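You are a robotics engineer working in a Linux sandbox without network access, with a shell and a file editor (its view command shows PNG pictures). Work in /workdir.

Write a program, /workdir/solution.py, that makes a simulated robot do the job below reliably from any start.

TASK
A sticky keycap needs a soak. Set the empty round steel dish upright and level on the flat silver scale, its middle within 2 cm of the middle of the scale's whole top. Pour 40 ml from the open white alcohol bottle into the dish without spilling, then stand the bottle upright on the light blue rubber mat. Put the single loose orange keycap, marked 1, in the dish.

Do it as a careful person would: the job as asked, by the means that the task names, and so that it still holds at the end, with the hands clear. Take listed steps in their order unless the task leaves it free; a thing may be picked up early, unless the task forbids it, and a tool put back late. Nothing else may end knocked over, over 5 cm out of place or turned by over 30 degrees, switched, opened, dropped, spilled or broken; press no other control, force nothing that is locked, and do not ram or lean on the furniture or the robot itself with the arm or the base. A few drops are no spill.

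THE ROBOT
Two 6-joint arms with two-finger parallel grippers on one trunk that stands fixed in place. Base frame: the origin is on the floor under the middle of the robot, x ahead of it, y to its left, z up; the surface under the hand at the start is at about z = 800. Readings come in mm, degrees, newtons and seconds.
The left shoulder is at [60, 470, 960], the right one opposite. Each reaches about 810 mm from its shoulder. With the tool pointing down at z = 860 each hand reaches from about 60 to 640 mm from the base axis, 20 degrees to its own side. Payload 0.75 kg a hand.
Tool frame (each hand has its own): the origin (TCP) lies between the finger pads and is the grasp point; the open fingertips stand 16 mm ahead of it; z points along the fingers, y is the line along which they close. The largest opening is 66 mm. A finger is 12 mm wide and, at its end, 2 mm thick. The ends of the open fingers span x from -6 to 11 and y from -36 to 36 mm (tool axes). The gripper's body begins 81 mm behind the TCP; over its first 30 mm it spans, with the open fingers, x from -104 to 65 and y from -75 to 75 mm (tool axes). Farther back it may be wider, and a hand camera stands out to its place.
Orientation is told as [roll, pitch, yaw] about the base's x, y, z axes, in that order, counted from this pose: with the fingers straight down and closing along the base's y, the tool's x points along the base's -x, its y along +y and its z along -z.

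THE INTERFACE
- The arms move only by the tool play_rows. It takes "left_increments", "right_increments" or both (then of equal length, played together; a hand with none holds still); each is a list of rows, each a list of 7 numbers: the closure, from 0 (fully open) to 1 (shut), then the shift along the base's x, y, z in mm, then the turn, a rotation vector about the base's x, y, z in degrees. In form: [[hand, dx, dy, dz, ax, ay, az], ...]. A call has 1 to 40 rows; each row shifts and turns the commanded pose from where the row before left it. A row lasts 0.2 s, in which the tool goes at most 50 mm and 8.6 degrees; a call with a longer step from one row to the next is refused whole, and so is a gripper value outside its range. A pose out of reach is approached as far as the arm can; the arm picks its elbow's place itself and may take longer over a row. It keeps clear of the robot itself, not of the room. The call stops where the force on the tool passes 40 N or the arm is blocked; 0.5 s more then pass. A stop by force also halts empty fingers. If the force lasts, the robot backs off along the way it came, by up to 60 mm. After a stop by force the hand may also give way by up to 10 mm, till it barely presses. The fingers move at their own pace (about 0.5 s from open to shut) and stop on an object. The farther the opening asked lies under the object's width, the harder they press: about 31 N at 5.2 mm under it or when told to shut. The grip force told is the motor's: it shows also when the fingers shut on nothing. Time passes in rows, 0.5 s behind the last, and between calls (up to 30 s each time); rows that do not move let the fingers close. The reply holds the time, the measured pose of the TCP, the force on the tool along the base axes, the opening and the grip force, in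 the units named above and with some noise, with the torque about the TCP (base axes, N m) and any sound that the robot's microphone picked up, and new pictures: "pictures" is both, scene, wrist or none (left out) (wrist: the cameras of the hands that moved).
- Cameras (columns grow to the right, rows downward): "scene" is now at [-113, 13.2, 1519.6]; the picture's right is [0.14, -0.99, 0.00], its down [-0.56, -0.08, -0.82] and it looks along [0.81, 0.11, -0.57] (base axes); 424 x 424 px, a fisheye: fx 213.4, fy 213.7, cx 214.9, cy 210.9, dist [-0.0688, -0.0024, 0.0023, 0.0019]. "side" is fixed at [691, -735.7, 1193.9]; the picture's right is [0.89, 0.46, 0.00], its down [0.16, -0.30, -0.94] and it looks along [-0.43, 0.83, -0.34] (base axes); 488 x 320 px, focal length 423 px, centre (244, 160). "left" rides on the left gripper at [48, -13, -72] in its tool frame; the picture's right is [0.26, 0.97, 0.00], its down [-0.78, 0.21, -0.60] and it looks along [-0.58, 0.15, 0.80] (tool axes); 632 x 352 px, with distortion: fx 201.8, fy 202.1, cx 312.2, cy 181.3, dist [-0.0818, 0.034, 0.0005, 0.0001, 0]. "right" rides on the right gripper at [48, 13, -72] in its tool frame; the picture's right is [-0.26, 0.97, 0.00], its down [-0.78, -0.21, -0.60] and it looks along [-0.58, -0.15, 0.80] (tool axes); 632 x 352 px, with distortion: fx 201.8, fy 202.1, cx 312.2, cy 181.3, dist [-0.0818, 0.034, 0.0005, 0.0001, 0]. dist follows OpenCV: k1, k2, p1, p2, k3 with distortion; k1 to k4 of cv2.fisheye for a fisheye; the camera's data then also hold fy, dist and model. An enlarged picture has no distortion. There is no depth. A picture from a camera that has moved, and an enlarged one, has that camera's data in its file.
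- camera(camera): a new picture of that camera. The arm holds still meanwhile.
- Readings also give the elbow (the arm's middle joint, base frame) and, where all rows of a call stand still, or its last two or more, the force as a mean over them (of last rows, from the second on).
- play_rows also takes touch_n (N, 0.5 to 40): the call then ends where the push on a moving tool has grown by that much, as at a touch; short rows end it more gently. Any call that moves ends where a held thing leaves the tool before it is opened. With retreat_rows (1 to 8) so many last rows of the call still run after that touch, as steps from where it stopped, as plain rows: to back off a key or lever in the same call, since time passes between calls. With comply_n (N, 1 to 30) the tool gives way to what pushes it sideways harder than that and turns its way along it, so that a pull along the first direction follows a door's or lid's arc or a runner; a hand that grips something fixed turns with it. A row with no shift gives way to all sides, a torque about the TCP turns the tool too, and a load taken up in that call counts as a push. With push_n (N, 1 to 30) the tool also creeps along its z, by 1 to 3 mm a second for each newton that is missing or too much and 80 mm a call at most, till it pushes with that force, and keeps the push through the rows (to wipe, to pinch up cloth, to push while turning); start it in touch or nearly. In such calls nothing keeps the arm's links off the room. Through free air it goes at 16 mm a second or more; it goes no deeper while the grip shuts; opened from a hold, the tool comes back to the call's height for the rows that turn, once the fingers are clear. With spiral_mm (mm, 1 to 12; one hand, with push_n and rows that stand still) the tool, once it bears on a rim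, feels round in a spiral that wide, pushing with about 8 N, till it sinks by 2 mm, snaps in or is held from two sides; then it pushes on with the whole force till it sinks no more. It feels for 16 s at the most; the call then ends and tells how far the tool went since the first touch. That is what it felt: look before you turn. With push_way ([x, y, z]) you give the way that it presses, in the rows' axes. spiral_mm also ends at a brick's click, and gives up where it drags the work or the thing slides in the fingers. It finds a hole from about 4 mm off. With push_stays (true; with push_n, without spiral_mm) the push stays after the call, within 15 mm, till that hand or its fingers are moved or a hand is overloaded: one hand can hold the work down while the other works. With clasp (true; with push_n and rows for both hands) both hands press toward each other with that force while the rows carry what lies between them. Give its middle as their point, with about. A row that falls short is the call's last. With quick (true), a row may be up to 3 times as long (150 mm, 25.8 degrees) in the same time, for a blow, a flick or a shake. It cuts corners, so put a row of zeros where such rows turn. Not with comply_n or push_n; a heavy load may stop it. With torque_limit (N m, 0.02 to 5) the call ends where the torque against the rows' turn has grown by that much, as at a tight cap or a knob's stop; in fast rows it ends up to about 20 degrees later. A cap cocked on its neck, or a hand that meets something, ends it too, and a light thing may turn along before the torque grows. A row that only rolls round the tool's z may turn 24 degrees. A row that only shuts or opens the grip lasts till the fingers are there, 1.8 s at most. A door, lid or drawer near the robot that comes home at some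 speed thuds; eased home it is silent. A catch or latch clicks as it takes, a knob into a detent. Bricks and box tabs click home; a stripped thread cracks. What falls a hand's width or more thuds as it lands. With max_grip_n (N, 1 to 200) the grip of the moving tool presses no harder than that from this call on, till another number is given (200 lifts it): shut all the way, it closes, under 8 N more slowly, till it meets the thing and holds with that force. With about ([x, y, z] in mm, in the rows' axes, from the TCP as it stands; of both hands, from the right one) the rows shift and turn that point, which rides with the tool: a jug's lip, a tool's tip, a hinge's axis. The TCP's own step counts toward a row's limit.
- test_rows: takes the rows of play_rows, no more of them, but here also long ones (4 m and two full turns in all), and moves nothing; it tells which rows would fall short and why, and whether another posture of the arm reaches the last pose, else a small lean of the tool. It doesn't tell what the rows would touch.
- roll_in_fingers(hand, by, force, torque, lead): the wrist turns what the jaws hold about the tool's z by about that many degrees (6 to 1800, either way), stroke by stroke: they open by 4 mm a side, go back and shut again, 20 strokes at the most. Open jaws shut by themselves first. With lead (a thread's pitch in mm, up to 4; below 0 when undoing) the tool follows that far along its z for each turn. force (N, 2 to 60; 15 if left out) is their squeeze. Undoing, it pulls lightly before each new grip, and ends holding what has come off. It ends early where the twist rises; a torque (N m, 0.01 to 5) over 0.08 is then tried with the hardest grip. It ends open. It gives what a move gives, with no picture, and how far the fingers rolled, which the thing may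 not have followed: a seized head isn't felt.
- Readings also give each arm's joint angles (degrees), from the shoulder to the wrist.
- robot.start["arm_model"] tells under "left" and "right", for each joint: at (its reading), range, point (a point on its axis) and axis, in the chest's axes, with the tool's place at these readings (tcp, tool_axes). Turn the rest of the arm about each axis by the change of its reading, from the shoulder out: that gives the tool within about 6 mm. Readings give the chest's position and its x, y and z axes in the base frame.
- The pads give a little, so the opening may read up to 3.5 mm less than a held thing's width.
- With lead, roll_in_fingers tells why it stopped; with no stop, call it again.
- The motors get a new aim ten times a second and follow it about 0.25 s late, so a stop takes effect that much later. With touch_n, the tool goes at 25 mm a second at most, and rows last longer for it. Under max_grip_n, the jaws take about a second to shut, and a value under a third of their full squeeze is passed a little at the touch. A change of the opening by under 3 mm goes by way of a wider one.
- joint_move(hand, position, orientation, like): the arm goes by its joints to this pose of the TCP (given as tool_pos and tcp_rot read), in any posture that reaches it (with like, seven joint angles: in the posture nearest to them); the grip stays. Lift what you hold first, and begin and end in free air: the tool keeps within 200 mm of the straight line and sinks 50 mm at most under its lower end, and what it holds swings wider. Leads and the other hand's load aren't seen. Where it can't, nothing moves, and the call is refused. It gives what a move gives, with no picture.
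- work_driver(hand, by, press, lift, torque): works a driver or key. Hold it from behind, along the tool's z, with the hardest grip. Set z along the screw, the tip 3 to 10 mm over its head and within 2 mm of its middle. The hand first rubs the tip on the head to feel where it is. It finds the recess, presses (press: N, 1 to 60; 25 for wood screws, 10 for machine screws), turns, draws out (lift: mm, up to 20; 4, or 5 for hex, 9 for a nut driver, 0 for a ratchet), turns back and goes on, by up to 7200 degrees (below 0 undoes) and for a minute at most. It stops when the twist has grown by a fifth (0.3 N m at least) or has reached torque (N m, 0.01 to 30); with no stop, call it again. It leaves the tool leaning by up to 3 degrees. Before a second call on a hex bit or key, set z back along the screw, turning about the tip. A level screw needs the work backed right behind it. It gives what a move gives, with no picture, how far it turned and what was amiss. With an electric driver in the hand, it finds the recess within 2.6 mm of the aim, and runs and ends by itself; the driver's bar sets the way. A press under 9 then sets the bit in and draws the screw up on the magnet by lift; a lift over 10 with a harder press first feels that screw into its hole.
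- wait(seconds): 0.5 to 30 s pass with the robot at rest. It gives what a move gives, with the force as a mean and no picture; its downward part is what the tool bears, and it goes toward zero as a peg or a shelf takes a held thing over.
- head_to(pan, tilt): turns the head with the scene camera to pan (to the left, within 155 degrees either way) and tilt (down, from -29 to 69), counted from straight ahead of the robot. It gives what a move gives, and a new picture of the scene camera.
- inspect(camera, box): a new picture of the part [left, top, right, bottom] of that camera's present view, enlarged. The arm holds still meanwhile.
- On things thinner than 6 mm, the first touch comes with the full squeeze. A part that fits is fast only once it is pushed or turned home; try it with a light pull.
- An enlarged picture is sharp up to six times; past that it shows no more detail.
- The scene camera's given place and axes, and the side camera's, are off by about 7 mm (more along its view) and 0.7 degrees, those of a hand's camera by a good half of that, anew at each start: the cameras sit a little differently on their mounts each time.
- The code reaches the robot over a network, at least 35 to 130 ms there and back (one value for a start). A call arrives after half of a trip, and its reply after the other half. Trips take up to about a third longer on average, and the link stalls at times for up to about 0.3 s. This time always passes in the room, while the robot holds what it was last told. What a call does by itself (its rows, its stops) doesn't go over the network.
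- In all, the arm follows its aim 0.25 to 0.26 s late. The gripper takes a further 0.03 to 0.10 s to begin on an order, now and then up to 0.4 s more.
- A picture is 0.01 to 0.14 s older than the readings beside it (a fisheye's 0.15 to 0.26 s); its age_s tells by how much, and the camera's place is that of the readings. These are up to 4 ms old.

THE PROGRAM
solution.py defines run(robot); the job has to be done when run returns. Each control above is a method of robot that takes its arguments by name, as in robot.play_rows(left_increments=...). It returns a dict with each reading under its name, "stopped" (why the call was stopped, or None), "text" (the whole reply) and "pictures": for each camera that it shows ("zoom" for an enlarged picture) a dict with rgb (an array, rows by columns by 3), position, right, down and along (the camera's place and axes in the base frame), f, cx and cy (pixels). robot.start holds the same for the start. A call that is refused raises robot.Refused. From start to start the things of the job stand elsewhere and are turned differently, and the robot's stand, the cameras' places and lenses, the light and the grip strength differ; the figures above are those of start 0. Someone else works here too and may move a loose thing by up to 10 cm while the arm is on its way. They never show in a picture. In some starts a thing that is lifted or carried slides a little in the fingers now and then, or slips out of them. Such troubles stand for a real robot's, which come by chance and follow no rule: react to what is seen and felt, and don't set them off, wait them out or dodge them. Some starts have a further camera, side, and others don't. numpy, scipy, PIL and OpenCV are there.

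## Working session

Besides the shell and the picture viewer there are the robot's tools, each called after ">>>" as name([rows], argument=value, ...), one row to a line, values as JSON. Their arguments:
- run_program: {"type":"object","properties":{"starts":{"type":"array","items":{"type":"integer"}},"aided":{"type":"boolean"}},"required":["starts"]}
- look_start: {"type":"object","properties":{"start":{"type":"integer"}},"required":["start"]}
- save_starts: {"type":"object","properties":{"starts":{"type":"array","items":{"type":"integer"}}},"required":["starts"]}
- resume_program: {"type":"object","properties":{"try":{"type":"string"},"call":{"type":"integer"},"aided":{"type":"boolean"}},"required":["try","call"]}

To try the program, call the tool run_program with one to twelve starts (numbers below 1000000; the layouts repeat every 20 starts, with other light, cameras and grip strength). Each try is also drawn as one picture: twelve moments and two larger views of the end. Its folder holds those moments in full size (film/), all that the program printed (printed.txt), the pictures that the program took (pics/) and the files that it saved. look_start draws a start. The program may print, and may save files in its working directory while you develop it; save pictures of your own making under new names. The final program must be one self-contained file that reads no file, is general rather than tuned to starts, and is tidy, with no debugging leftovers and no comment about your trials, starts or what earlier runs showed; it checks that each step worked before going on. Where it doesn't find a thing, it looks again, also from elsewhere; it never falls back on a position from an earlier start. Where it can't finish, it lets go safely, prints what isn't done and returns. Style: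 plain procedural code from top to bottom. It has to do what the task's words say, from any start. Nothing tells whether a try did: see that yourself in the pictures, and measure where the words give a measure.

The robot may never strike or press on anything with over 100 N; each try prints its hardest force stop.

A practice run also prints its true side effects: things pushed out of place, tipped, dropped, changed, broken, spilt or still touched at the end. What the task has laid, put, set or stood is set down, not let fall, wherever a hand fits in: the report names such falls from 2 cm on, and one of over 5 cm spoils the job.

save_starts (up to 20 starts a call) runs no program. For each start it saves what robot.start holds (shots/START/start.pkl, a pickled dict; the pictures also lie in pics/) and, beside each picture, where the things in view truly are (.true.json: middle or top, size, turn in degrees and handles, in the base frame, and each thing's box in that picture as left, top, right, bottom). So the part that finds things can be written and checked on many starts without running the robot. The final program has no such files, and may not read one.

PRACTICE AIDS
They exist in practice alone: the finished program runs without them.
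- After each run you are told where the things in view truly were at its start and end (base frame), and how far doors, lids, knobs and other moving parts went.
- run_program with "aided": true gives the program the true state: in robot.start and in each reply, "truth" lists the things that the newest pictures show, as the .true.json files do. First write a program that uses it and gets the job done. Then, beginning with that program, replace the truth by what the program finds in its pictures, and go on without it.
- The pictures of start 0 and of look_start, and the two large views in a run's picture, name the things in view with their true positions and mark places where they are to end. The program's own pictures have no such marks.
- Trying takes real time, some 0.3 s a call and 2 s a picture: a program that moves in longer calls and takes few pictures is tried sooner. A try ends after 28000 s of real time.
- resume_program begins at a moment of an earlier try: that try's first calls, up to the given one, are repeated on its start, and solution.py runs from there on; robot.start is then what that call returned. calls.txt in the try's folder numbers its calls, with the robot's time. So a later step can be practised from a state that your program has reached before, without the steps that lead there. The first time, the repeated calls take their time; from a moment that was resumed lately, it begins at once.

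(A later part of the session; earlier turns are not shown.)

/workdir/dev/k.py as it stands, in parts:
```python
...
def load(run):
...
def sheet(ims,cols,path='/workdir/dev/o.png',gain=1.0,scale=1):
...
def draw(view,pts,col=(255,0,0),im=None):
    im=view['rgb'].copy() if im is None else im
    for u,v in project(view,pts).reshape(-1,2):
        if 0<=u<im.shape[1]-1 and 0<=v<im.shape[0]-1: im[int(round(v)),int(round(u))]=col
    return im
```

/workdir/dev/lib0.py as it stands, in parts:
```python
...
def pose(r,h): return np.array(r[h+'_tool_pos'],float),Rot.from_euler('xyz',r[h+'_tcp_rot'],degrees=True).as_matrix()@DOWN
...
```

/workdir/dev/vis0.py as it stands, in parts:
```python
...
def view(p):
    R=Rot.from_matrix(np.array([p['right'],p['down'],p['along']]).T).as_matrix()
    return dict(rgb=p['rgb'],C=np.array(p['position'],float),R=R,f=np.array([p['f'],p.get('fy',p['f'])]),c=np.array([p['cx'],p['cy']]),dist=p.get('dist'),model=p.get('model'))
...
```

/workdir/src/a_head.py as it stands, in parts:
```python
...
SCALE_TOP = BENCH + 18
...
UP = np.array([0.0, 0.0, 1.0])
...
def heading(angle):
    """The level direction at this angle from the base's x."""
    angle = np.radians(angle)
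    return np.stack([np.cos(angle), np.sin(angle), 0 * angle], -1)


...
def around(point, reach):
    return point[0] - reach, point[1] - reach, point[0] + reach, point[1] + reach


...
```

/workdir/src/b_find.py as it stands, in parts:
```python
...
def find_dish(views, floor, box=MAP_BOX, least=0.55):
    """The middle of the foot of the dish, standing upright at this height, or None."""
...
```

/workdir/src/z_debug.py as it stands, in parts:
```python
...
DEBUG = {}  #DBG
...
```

View /workdir/runs/024_start74/film.png

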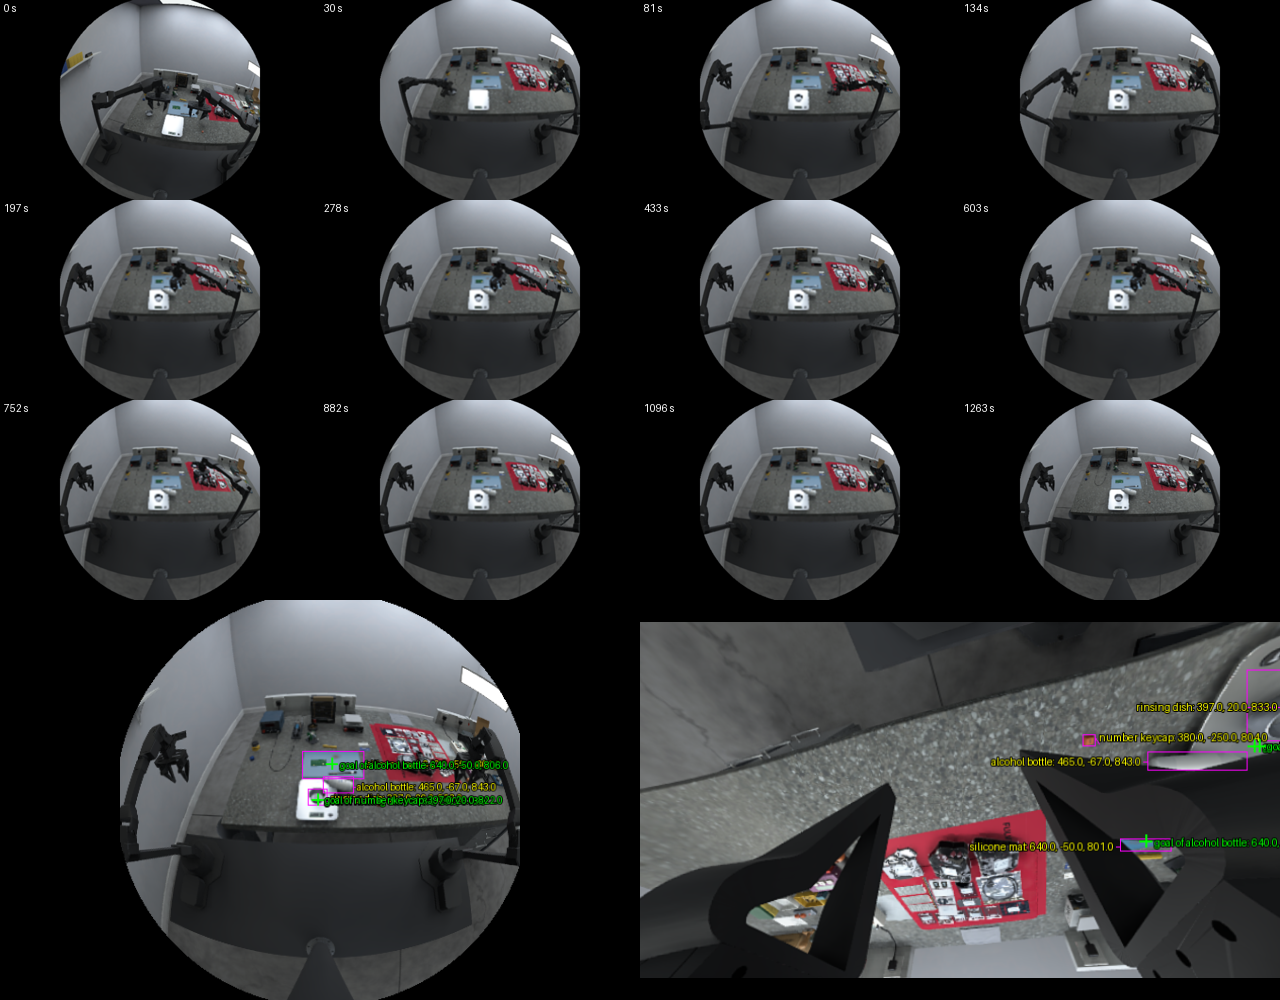

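```bash
cd /workdir; sed -n 54,72p runs/024_start74/log.txt | cut -c1-230; echo; n=$(grep -n 'TROUBLE the held' runs/024_start69/log.txt | cut -d: -f1); sed -n "$((n-22)),$((n+5))p" runs/024_start69/log.txt | cut -c1-230; ls runs/024_start74; sed -n 70,92p runs/024_start74/calls.txt | cut -c1-200
```

```text
take bottle 2 [ 471.1 -268.   800.5] [ 471.1 -268.5  800. ] 0.73
right fingers 0 45.40 32.90
in hand [ 9.1  0.5 65. ] -52.00 0.70 true None
right t 87.90 rows 14 to [ 477.4 -261.3  925.7] miss [-1.9 -1.  -2.7 -0.   0.6 -0.1] F [ -1.2   1.2 -11.2] j [  12.   13.  118.   82.   41. -120.] w 45.40 
in hand [ 9.5  0.  65.5] -52.50 0.70 true None
left fingers 66.00 66.10 0.00
swing lowest 985.62 room 17.37
left t 97.90 rows 34 to [468.3 193.7 910. ] miss [ -3.6   1.3 -16.    0.5   2.1  -0.4] F [ 5.1 -1.2  5.7] j [-24.  28.  83. -29.  70.  99.] w 66.10 
right t 102.50 rows 19 to [466.9 -39.  925.5] miss [  1.8  -4.9 -11.9  -0.4   0.2  -0.4] F [-17.6 -14.1   0.8] j [ 36.  34.  81.  62.  46. -96.] w 20.70 
right t 103.80 rows 3 to [466.9 -39.  925.5] miss [-0.2  1.9 -4.5 -0.5  0.5  0.1] F [-3.2 -3.6 -9.3] j [ 36.  34.  81.  62.  46. -96.] w 20.70 
in hand [-18.2  -1.5  50.3] -38.00 0.08 true None
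left look [ 0.4 -4.5  1.8 -0.8  0.9 -0.4] offset [ 7.3 -6.2  2.5] [ 0.4 -0.2 -1.6]
watch [ 11.2 -18.8   2.1  -3.6   4.3  -0. ] 0.15 est [ 79.1 -76.3 921.9] 6.32 true None 0
TROUBLE the held bottle was not seen
swing lowest 986.61 room 22.23
left t 114.90 rows 35 to [ 250.  480. 1120.] miss [-2.4 -3.   9.1  0.6 -1.8 -0.6] F [ 9.2 -1.1  7.9] j [  5. -32. 108.   0. 104.   6.] w 66.10 
right fingers 66.00 66.10 0.00
right t 119.60 rows 12 to [ 458.  -137.5 1007.1] miss [1.5 1.  3.4 0.4 0.5 0.1] F [15.9  8.3 -3. ] j [ 25.  18.  92.  58.  57. -95.] w 66.10 
swing lowest 1001.73 room 22.23

swing lowest 988.05 room 22.16
right t 108.30 rows 29 to [ 237.6 -337.5  939.6] miss [-8.6  1.5 -3.5  1.6  3.  -0.2] F [0.5 0.5 7.5] j [ -10.  -20.  154.   59.   71. -131.] w 65.90 
right look [-6.6 -6.  -2.6 -1.3 -0.5 -1.9] offset [-6.6 -6.  -2.6] [2.  1.2 0.6]
take bottle 0 [ 243.6 -239.2  800. ] [ 243.1 -239.7  801. ] 0.75
right t 111.80 rows 7 to [ 240.3 -284.9  903.3] miss [ 2.6 -1.3 -0.   0.3 -0.3 -0.1] F [-9.2 -3.8  5.4] j [   8.   -8.  154.   76.   58. -138.] w 65.90 
right look [-0.3 -1.4 -0.3 -0.3  0.2  0.2] offset [-6.9 -7.4 -2.9] [1.7 1.5 0.7]
take bottle 1 [ 243.1 -239.7  801. ] [ 243.1 -238.2  800.5] 0.67
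right t 115.30 rows 7 to [ 243.6 -230.2  865.5] miss [-0.9  0.7  0.3  0.  -0.1  0.2] F [-6.9 -5.7  5.7] j [  23.    5.  152.   98.   50. -151.] w 65.90 
right look [-0.6 -1.4 -0.3 -0.3  0.3  0.3] offset [-7.4 -8.8 -3.3] [1.3 1.8 0.8]
take bottle 2 [ 243.1 -238.2  800.5] [ 242.6 -240.2  800. ] 0.66
right fingers 0 45.40 24.10
in hand [10.2 -0.5 66.3] -54.00 0.68 true None
right t 123.00 rows 14 to [ 243.4 -229.8  925.4] miss [-0.1 -1.7  2.  -0.  -1.1  0.2] F [  2.4   1.7 -10.8] j [  24.  -10.  149.   83.   49. -128.] w 13.90 
in hand [26.2 -2.5 82.3] -54.00 0.10 true None
left fingers 66.00 65.50 0.10
swing lowest 985.62 room 18.05
left t 133.00 rows 33 to [392.7 200.6 910. ] miss [ -2.9   0.3 -13.1   0.4   2.1  -0.1] F [ 3.8 -1.1  6.8] j [-27.  15. 102. -27.  60.  90.] w 65.50 
right t 138.20 rows 22 to [412.3 -30.6 926.3] miss [ -1.6  -0.3 -18.9  -0.7   1.3  -0.4] F [-13.6  -8.6   2.6] j [  38.   30.   90.   70.   45. -100.] w 13.30 
right t 139.60 rows 3 to [412.3 -30.6 926.3] miss [ 2.2 -1.5 -5.3 -0.6  0.1  0. ] F [-0.8  1.5 -8.8] j [  38.   30.   90.   70.   45. -100.] w 13.20 
in hand [11.5 -3.  69.8] -60.00 0.06 true None
left look [-1.5  1.7 -2.9  6.2 -1.5  0.8] offset [-6.7 -4.6 -4.7] [-0.1  4.  -0.3]
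watch [  3.7 -34.9  13.2  -6.5   3.   -0. ] 0.13 est [ 78.2 -87.2 931.9] 7.69 true None 0
TROUBLE the held bottle was not seen
swing lowest 985.68 room 22.23
left t 150.70 rows 33 to [ 250.  480. 1120.] miss [-0.1 -1.7  6.9  0.3 -1.7 -0.2] F [ 8.7 -2.3  7.4] j [  5. -32. 107.  -0. 101.   5.] w 65.50 
right fingers 66.00 65.90 0.00
right t 155.50 rows 12 to [ 415.3 -136.8 1003.6] miss [0.6 3.8 3.3 0.4 0.2 0. ] F [13.6  7.8 -2.4] j [ 26.  14.  99.  63.  58. -98.] w 65.90 
swing lowest 997.26 room 22.23
calls.txt
film
film.png
keep.pkl
log.txt
pics
printed.txt
solution.py
70 106.1 s inspect
71 114.9 s play_rows
72 116.5 s play_rows
73 119.6 s play_rows
74 125.8 s play_rows
75 125.9 s inspect
76 125.9 s inspect
77 126.0 s inspect
78 126.1 s inspect
79 126.1 s inspect
80 126.2 s inspect
81 126.3 s inspect
82 126.4 s inspect
83 126.5 s inspect
84 126.5 s inspect
85 127.1 s inspect
86 130.4 s play_rows
87 134.0 s play_rows
88 134.8 s play_rows
89 138.8 s play_rows
90 141.3 s play_rows
91 145.6 s play_rows
92 146.4 s play_rows
```

```bash
cd /workdir; cat > dev/b1.py <<'E'
exec(open('/workdir/dev/k.py').read())
ims=[]
for run in sys.argv[1:]:
    R=load(run)
    I=[r for r in R if r.tag=='inhand']; W=[r for r in R if r.tag=='watch']
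    ims+=[cv2.resize(r.view['rgb'],(474,264)) for r in I[:3]]
    ims+=[cv2.resize(W[0].view['rgb'],(264,264)),cv2.resize(W[0].head['rgb'],(264,264))]
    ims[-2:]=[np.hstack(ims[-2:])[:,:528]]
sheet(ims,4,gain=1.3,scale=0.85)
E
python3 dev/b1.py 024_start74 024_start69
```

```text
(no output)
```

View /workdir/dev/o.png

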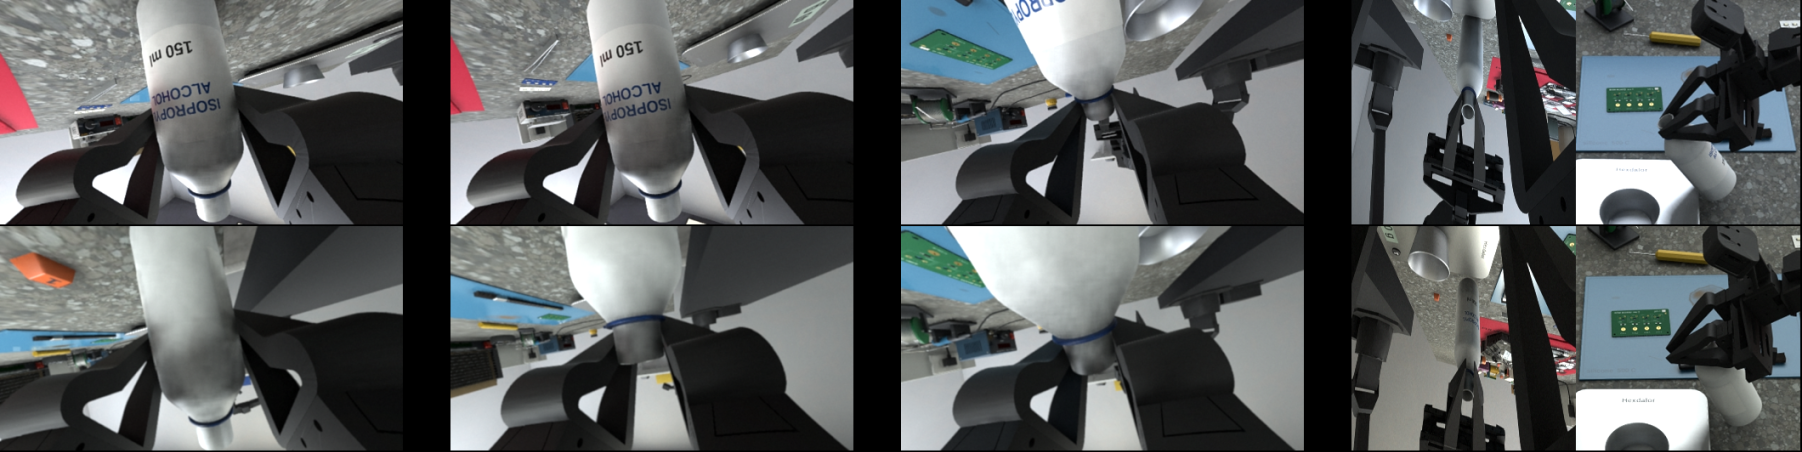

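```bash
cd /workdir; n=$(grep -n 'TROUBLE the keycap was not found' runs/024_start67/log.txt | head -1 | cut -d: -f1); sed -n "1,${n}p" runs/024_start67/log.txt | awk '/POURED/{p=1} p' | grep -vE '^swing|^true' | head -60 | cut -c1-190
```

```text
POURED 32
spot [ 570. -144.  803.] 48.00
left fingers 66.00 65.50 0.00
left t 296.40 rows 23 to [399.1 218.1 910. ] miss [ 2.3 -0.8  6.6  0.2 -1.  -0.2] F [ 3.8 -1.6  7.3] j [-31.   8. 114. -23.  36.  44.] w 65.50 
right t 300.90 rows 18 to [ 574.4 -136.5  927.9] miss [-2.4  1.5 -2.3 -0.1  0.3  0.4] F [-16.1  -6.3   2.7] j [ 22.  32.  86.  72.  32. -92.] w 45.80 
in hand [ 8.8 -0.5 68.3] -54.00 0.75 true None
left look [-0.  -0.8 -0.8  0.8 -0.6  0. ] offset [-10.7   7.2  -1.1] [0.9 1.7 6.6]
watch [ 1.4  7.1 -1.   0.2  0.4  0. ] 0.69 est [ 232.5 -165.4  920.5] 0.79 true None 0
right t 306.70 rows 8 to [ 574.5 -136.4  893.3] miss [ 0.   1.1  2.5  0.1  0.2 -0.2] F [3.6 1.9 5.1] j [  21.   35.   89.   79.   31. -101.] w 45.80 
in hand [ 9.2 -0.5 67.9] -54.50 0.75 true None
left look [-0.3  0.5 -0.1 -0.2 -0.1 -0. ] offset [-11.    7.7  -1.2] [1.  1.6 6.6]
watch [ 0.5  3.   0.5  1.3 -0.7 -0. ] 0.72 est [ 232.  -171.5  892.1] 1.01 true None 0
right t 311.90 rows 5 to [ 574.7 -136.1  880.9] miss [ 0.7 -0.9  0.3  0.1 -0.6  0.1] F [1.9 0.8 2.3] j [  21.   36.   88.   79.   30. -102.] w 45.80 
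right t 313.60 rows 4 to [ 574.7 -136.1  869.4] miss [ 0.2 -1.1  0.   0.1 -0.  -0.2] F [-2.9 -1.8  4.5] j [  21.   37.   89.   82.   30. -105.] w 45.80 
in hand [ 8.7 -0.5 67.9] -54.50 0.76 true None
left look [-0.1 -0.3  0.1  0.1  0.   0. ] offset [-11.    7.4  -1.1] [0.9 1.7 6.6]
watch [ 0.2 -0.6  1.  -0.4  0.2  0. ] 0.70 est [ 233.6 -174.3  866.5] 0.43 true None 0
right fingers 66.00 65.80 0.10
right t 321.70 rows 12 to [ 526.7 -230.2  946.5] miss [ 1.2  1.8  4.2  0.1 -0.5  0.1] F [14.3  4.1 -5.5] j [  11.   18.  106.   75.   38. -103.] w 65.80 
left t 327.40 rows 24 to [ 250.  480. 1120.] miss [-1.3 -1.3  8.6  0.6 -2.  -0.1] F [ 8.4 -1.   5. ] j [ -0. -30. 106.   1. 102.  -7.] w 65.50 
right t 333.40 rows 26 to [ 250. -480. 1120.] miss [ 4.3 -0.5 16.6 -1.  -0.8  1.4] F [10.2  0.6  7.7] j [ -5. -29. 105.  -4. 102.  -5.] w 65.80 
check scale [0. 0. 0.]
search dish [337.6  29.6 818. ] None 0.95
search bottle [ 573.5 -145.1  800. ] None [0.82, 0.12, 0.16, 0.01, 0.04]
redness [0, 0, 0]
search keycap [ 319.9 -240.9  800.    -2.8    0. ] None [0.36, 3.18]
right fingers 66.00 65.80 0.00
right t 344.90 rows 18 to [ 244.8 -307.1  973.2] miss [-4.2  0.4 -4.5 -0.8  1.2 -0.3] F [ 1.5 -2.   8.3] j [ 37. -41. 146.  -2.  43.  -1.] w 65.80 
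right look [  6.7 -18.8  -3.   -4.1  -1.4  -1.9] offset [-4.4  2.9 -5.9] [ 0.8  3.  -1.5]
keycap [(array([ 319.8, -240.8,  800. ,   -0. ,    0. ]), np.float64(0.22347738498219705)), (array([ 319.9, -240.9,  800. ,   -2.6,    0. ]), np.float64(0.3716770909234847))] true None
plan [337.6  29.6 833. ] 0.00 grasp -0.04 30.00 goal 60.94 30.00 888.00 102
right fingers 28 27.80 0.10
right t 352.70 rows 19 to [ 277.2 -240.8  889.1] miss [ 0.8 -0.2  2.4 -0.2 -0.2 -0.2] F [1.  2.1 6.7] j [ 63.  -6. 138. -47.  41.  99.] w 27.80 
right look [ 8.3  0.2  8.3 -1.4 -4.9 -1. ] offset [3.9 3.1 2.4] [ 2.5 -1.9 -1.5]
take keycap 0 [ 319.8 -240.8  800.    -0.     0. ] [ 319.8 -240.9  800.     1.5    0. ] 0.34
right t 355.60 rows 4 to [ 277.3 -240.9  889.1] miss [ 0.5  0.9  1.2  0.1 -0.2  0.1] F [ 3.1 10.4 -3.4] j [ 61.  -6. 139. -40.  38.  92.] w 27.80 
right look [-1.2 -0.6 -1.9 -0.3  0.5 -0. ] offset [2.7 2.5 0.5] [ 2.7 -1.4 -1.6]
take keycap 0 [ 319.8 -240.9  800.     1.5    0. ] [ 319.9 -241.   800.     1.7    0. ] 0.35
right t 358.80 rows 5 to [ 302.4 -241.   845.8] miss [-1.2 -1.2 -1.8 -0.2  0.3  0.1] F [-5.4 -3.9  4.4] j [ 56.   3. 139. -51.  29. 101.] w 27.80 
right look [ 0.7  0.9  0.8  0.1 -0.3  0.3] offset [3.4 3.4 1.3] [ 2.5 -1.7 -1.8]
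take keycap 1 [ 319.9 -241.   800.     1.7    0. ] [ 320.  -241.   800.    -2.2    0. ] 0.29
right t 361.80 rows 4 to [ 317.5 -241.   819.9] miss [-0.4 -0.  -0.4  0.4 -0.1 -0.2] F [-7.4 -6.8  5.6] j [ 54.   9. 138. -60.  24. 108.] w 27.80 
right look [ 0.9  0.7  0.5  0.1 -0.3  0.1] offset [4.3 4.1 1.8] [ 2.3 -2.  -1.8]
take keycap 2 [ 320.  -241.   800.    -2.2    0. ] [ 319.8 -240.9  800.    -0.9    0. ] 0.28
right fingers 0 16.10 11.20
right t 368.80 rows 15 to [ 318.7 -239.8  888. ] miss [ 0.8  1.6  3.   0.7 -0.2  0.3] F [ -0.4  -1.8 -10.3] j [ 54.  -3. 135. -39.  34.  85.] w 16.10 
right look [-3.1 -1.4 -2.6 -0.4  1.1 -0.4] offset [ 1.2  2.7 -0.8] [ 2.8 -0.8 -1.6]
check dish [-0.2 -0.5  0. ] 0.94
right t 376.40 rows 26 to [339.8  33.5 888. ] miss [  0.7  -2.  -15.1  -0.6   2.1  -0.3] F [ -9.6 -15.3   1.4] j [60. 30. 84.  6. 36. -4.] w 16.10 
right t 377.80 rows 3 to [339.8  33.5 888. ] miss [-1.5  0.2 -3.  -0.5  0.1  0.2] F [ 9.6 14.3 -3.8] j [60. 30. 84.  6. 36. -4.] w 16.10 
right look [-6.7  0.4 -5.8 -2.4  4.2  1.5] offset [-5.5  3.2 -6.6] [ 0.   3.3 -1.6]
right t 381.40 rows 7 to [339.8  33.5 874.9] miss [-0.1 -0.8  0.   0.2 -0.   0. ] F [ 9.3 17.1 -3.2] j [60. 30. 88.  1. 29.  0.] w 16.10 
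right look [ 0.3  0.5 -0.5  0.1  0.   0.2] offset [-5.2  3.6 -7.2] [-0.1  3.3 -1.7]
right t 384.70 rows 6 to [339.8  33.5 852.9] miss [ 0.9  0.2 11.2  0.9 -0.6  0. ] F [ 0.4 -0.6 13.9] j [60. 32. 89.  0. 25.  1.] w 16.30 
right t 386.30 rows 4 to [339.8  33.5 852.9] miss [ 2.8  4.8  9.7  1.3 -0.5 -0.1] F [ -6.8 -13.6  11.5] j [60. 32. 89.  0. 25.  1.] w 16.60 
right t 388.50 rows 4 to [339.8  33.5 852.9] miss [ -1.6  -3.9 -12.9  -1.1   0.5   0.3] F [ 1.3 -0.8  8.6] j [60. 32. 89.  0. 25.  1.] w 14.30 
right t 390.10 rows 4 to [339.8  33.5 852.9] miss [-2.6 -2.8 -8.2 -1.1  0.5  0.1] F [-0.7 -2.2 -9.2] j [60. 32. 89.  0. 25.  1.] w 14.30 
right t 391.60 rows 3 to [339.8  33.5 852.9] miss [-0.2  1.2  1.1  0.3  0.2 -0.2] F [ 2.6  5.5 -6.2] j [60. 32. 89.  0. 25.  1.] w 14.30 
right look [-1.1  0.2 -0.5  0.1 -0.1 -0.1] offset [-6.2  3.8 -7.7] [-0.1  3.1 -1.7]
right fingers 28 28.30 0.00
```

View /workdir/runs/024_start67/film.png

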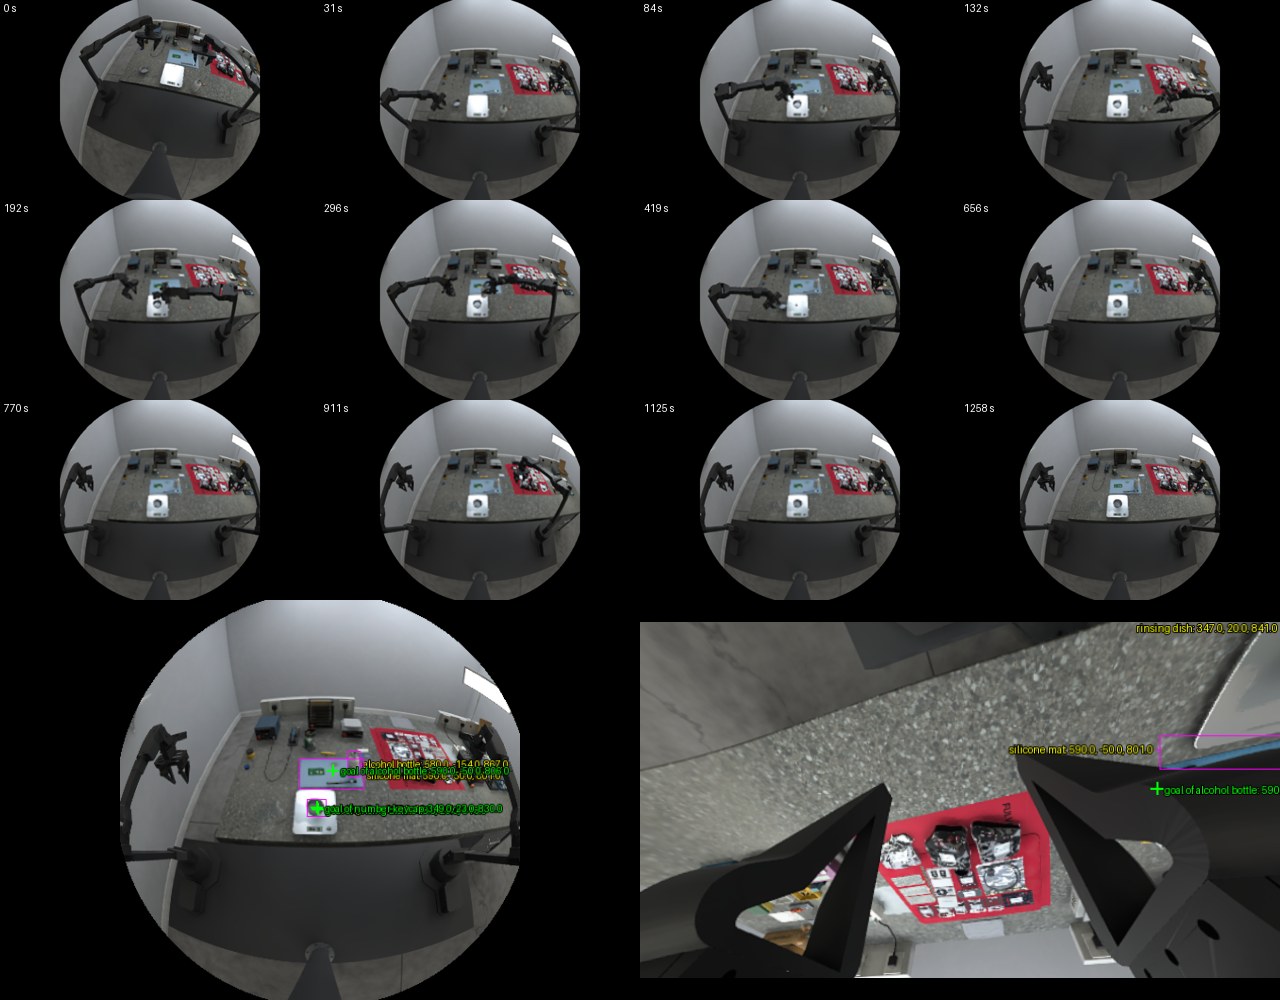

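```bash
cd /workdir; cat > dev/b2.py <<'E'
exec(open('/workdir/dev/k.py').read())
R=load(sys.argv[1])
i=[n for n,r in enumerate(R) if r.tag=='key'][0]
L=[r for r in R[i:] if r.tag=='look'][4:8]
dish=np.array([337.6,29.6,818.])
ims=[]
for r in L:
    ims.append(draw(r.view,dish+UP*30+35.3*heading(np.arange(0,360,4))))
    print(r.pose[:3,3],find_dish([r.view],SCALE_TOP,around(dish,160)),DEBUG['dish'])
sheet(ims,2,gain=1.3)
E
python3 dev/b2.py 024_start67; grep -nE 'search dish|take dish|check dish' runs/024_start67/log.txt | head -24 | cut -c1-140
```

```text
[ 316.6 -239.4  888.7] None 0.2
[331.5  34.2 879.4] None 0.4
[339.9  33.1 874.3] None 0.32
[338.6  35.1 853.9] None 0.4
9:search dish [328.5 269.8 800. ] None 0.81
14:take dish 0 [328.5 269.8 800. ] [329.  269.5 800. ] 0.80
17:take dish 0 [329.  269.5 800. ] [326.5 268.2 800. ] 0.81
20:take dish 1 [326.5 268.2 800. ] None 0.16
29:search dish [356.8 208.2 800. ] None 0.78
34:take dish 0 [356.8 208.2 800. ] [354.5 206.8 800. ] 0.84
37:take dish 1 [354.5 206.8 800. ] [355.2 208.  800. ] 0.66
40:take dish 2 [355.2 208.  800. ] [356.  208.2 800. ] 0.56
62:search dish [337.3  29.6 818. ] None 0.95
77:search dish [337.3  29.6 818. ] None 0.95
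115:check dish [0. 0. 0.] 0.95
120:check dish [-0.5 -3.   0. ] 0.74
125:check dish [-0.8 -3.5  0. ] 0.65
130:check dish [-0.5 -3.5  0. ] 0.61
135:check dish None 0.44
140:check dish [-1.2 -0.5  0. ] 0.59
145:check dish [-0.2 -2.5  0. ] 0.68
150:check dish [ 0.  -2.5  0. ] 0.69
155:check dish [ 0.  -2.5  0. ] 0.69
160:check dish None 0.54
165:check dish [ 0.  -2.5  0. ] 0.69
201:search dish [337.6  29.6 818. ] None 0.95
229:check dish [-0.2 -0.5  0. ] 0.94
250:search dish [329.8 150.8 800. ] None 0.77
```

View /workdir/dev/o.png

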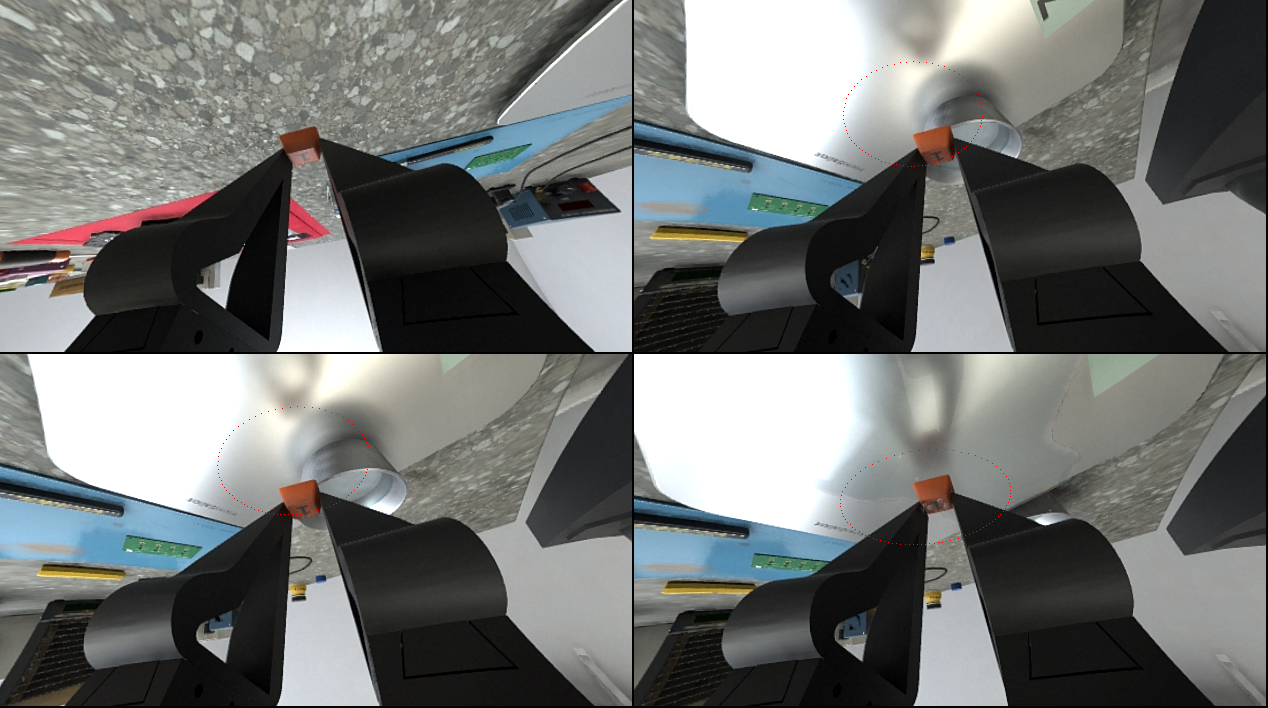

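```bash
cd /workdir; cat > dev/b3.py <<'E'
import glob,re,numpy as np
np.set_printoptions(precision=0,suppress=True,linewidth=200)
for d in sorted(glob.glob('/workdir/runs/01[4-6]*')+glob.glob('/workdir/runs/02[14]*')):
    L=open(d+'/log.txt').read().split('\n')
    H=[[float(x) for x in re.findall(r'-?\d+\.\d*',l.split('true')[0])] for l in L if l.startswith('in hand')]
    H=np.array([h for h in H if len(h)==5 and h[4]>0.35])
    sag=[]
    for l in L:
        m=re.match(r'(left|right) t \S+ rows (\d+) to \[(.*?)\] miss \[(.*?)\].* w (\S+)',l)
        if m and int(m[2])>15 and float(m[5])<50 and not 19<float(m[5])<29 and float(m[3].split()[2])<935: sag.append('%.0f:%.0f'%(float(m[5]),float(m[4].split()[2])))
    if len(H): print(d[-11:],'x %.0f..%.0f z %.0f..%.0f lean %.0f..%.0f q %.2f'%(H[:,0].min(),H[:,0].max(),H[:,2].min(),H[:,2].max(),H[:,3].min(),H[:,3].max(),H[:,4].min()),'maxstep %.1f'%np.abs(np.diff(H[:,2])).max() if len(H)>1 else '',' '.join(sag[:7]))
E
python3 dev/b3.py
```

```text
015_start45 x 8..10 z 64..66 lean -56..-53 q 0.65 maxstep 1.8 3:-2 45:-24 45:-0 45:2 45:-1 40:-11 16:2
015_start46 x 8..10 z 64..67 lean -56..-54 q 0.69 maxstep 1.4 2:-12 46:-15 46:1 46:5 46:-1 40:-10 16:-0
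015_start47 x 6..8 z 63..66 lean -57..-54 q 0.67 maxstep 2.2 3:-13 46:-20 46:-0 45:1 45:-2 40:-10 16:4
015_start48 x 7..9 z 63..66 lean -56..-53 q 0.70 maxstep 2.7 3:-7 46:-16 46:1 46:7 46:-2 40:-12 16:2
015_start49 x 7..8 z 66..68 lean -58..-54 q 0.66 maxstep 1.1 2:-13 46:-22 46:-0 46:3 46:-2 40:-9 16:2
015_start50 x 10..11 z 66..68 lean -54..-52 q 0.64 maxstep 1.5 3:-17 45:-17 45:3 45:2 45:-2 40:-12 16:1
015_start51 x 9..10 z 63..66 lean -56..-53 q 0.72 maxstep 2.2 2:-16 45:-21 45:2 45:7 45:-2 40:-10 16:1
015_start52 x 6..10 z 63..68 lean -56..-54 q 0.70 maxstep 2.5 3:-5 45:-2 45:2 45:-2 40:-11 16:1 40:-23
016_start53 x 7..9 z 63..66 lean -58..-53 q 0.60 maxstep 3.1 3:-12 46:-1 46:4 46:-2 40:-12 17:0 17:-16
016_start54 x 9..10 z 67..68 lean -54..-53 q 0.71 maxstep 1.5 3:-7 46:-12 46:4 46:7 46:-4 40:-11 16:-0
016_start55 x 8..10 z 66..68 lean -58..-54 q 0.58 maxstep 2.4 3:-9 46:-16 46:-1 45:6 45:-2 40:-12 16:0
016_start56 x 6..11 z 64..67 lean -54..-50 q 0.58 maxstep 1.9 3:-9 46:-18 46:2 45:5 44:-2 40:-10 16:2
016_start57 x 7..12 z 66..69 lean -56..-52 q 0.60 maxstep 2.7 44:-1 44:4 44:-1 40:-11 16:3 16:-16
016_start60 x 4..8 z 63..66 lean -55..-52 q 0.62 maxstep 2.9 3:-4 46:-1 46:5 46:-2 40:-12 16:0 16:-14
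016_start61 x 9..12 z 64..67 lean -56..-48 q 0.61 maxstep 2.5 3:-13 45:-22 45:2 44:4 44:3 40:-14 16:2
016_start62 x 8..10 z 65..68 lean -56..-55 q 0.65 maxstep 1.8 2:-13 46:-26 46:2 46:3 46:1 40:-12 16:2
016_start63 x 7..9 z 64..66 lean -58..-57 q 0.60 maxstep 1.5 3:-11 46:1 46:6 46:-2 40:-11 17:0 17:-14
016_start64 x 7..8 z 64..65 lean -56..-54 q 0.60 maxstep 1.7 3:-7 46:-11 46:0 46:2 46:-2 40:-12 16:3
016_start65 x 7..12 z 62..67 lean -54..-52 q 0.57 maxstep 2.8 3:-5 45:-23 45:-5 45:3 45:-1 40:-11 16:3
021_start52 x 10..11 z 66..67 lean -55..-54 q 0.72 maxstep 0.9 3:-6 45:-2 45:3 45:-2 40:-10 41:-10 17:1
021_start61 x 8..15 z 63..66 lean -55..-46 q 0.59 maxstep 1.5 44:-20 44:1 44:6 40:-15 17:4 17:-16
024_start66 x 7..9 z 63..66 lean -55..-54 q 0.68 maxstep 2.3 2:-12 46:-15 46:2 46:6 46:-2 17:-16
024_start67 x 8..9 z 68..69 lean -54..-53 q 0.71 maxstep 1.4 46:-20 46:-3 46:-1 46:-2 16:-15
024_start68 x 8..10 z 65..67 lean -56..-54 q 0.71 maxstep 1.4 3:-6 46:-12 46:0 46:3 46:4 17:-19
024_start69 x 10..10 z 66..66 lean -54..-54 q 0.68  3:-6 13:-19
024_start70 x 6..9 z 65..67 lean -55..-53 q 0.71 maxstep 1.0 2:-5 47:-18 47:0 46:2 46:-2 17:8 17:3
024_start71 x 9..10 z 65..67 lean -56..-54 q 0.70 maxstep 1.0 3:-15 46:-23 46:3 45:11 45:-2 16:-14
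024_start72 x 8..14 z 64..68 lean -59..-54 q 0.63 maxstep 3.3 2:-5 45:-2 45:3 44:-1 16:-17
024_start73 x 8..9 z 64..66 lean -54..-54 q 0.70 maxstep 1.0 3:-13 46:1 46:6 46:-3 17:-18
024_start74 x 9..10 z 65..66 lean -52..-52 q 0.70 maxstep 0.5 3:-6
024_start75 x 8..9 z 64..68 lean -59..-54 q 0.75 maxstep 3.0 3:-10 46:-16 46:-1 46:4 46:-2 17:-19
024_start78 x 10..12 z 65..67 lean -56..-54 q 0.68 maxstep 1.8 3:-13 45:-20 45:3 45:6 45:0 16:-17
024_start81 x 6..13 z 63..67 lean -55..-50 q 0.58 maxstep 2.5 3:-14 46:-21 46:1 45:7 44:0 17:-20
```

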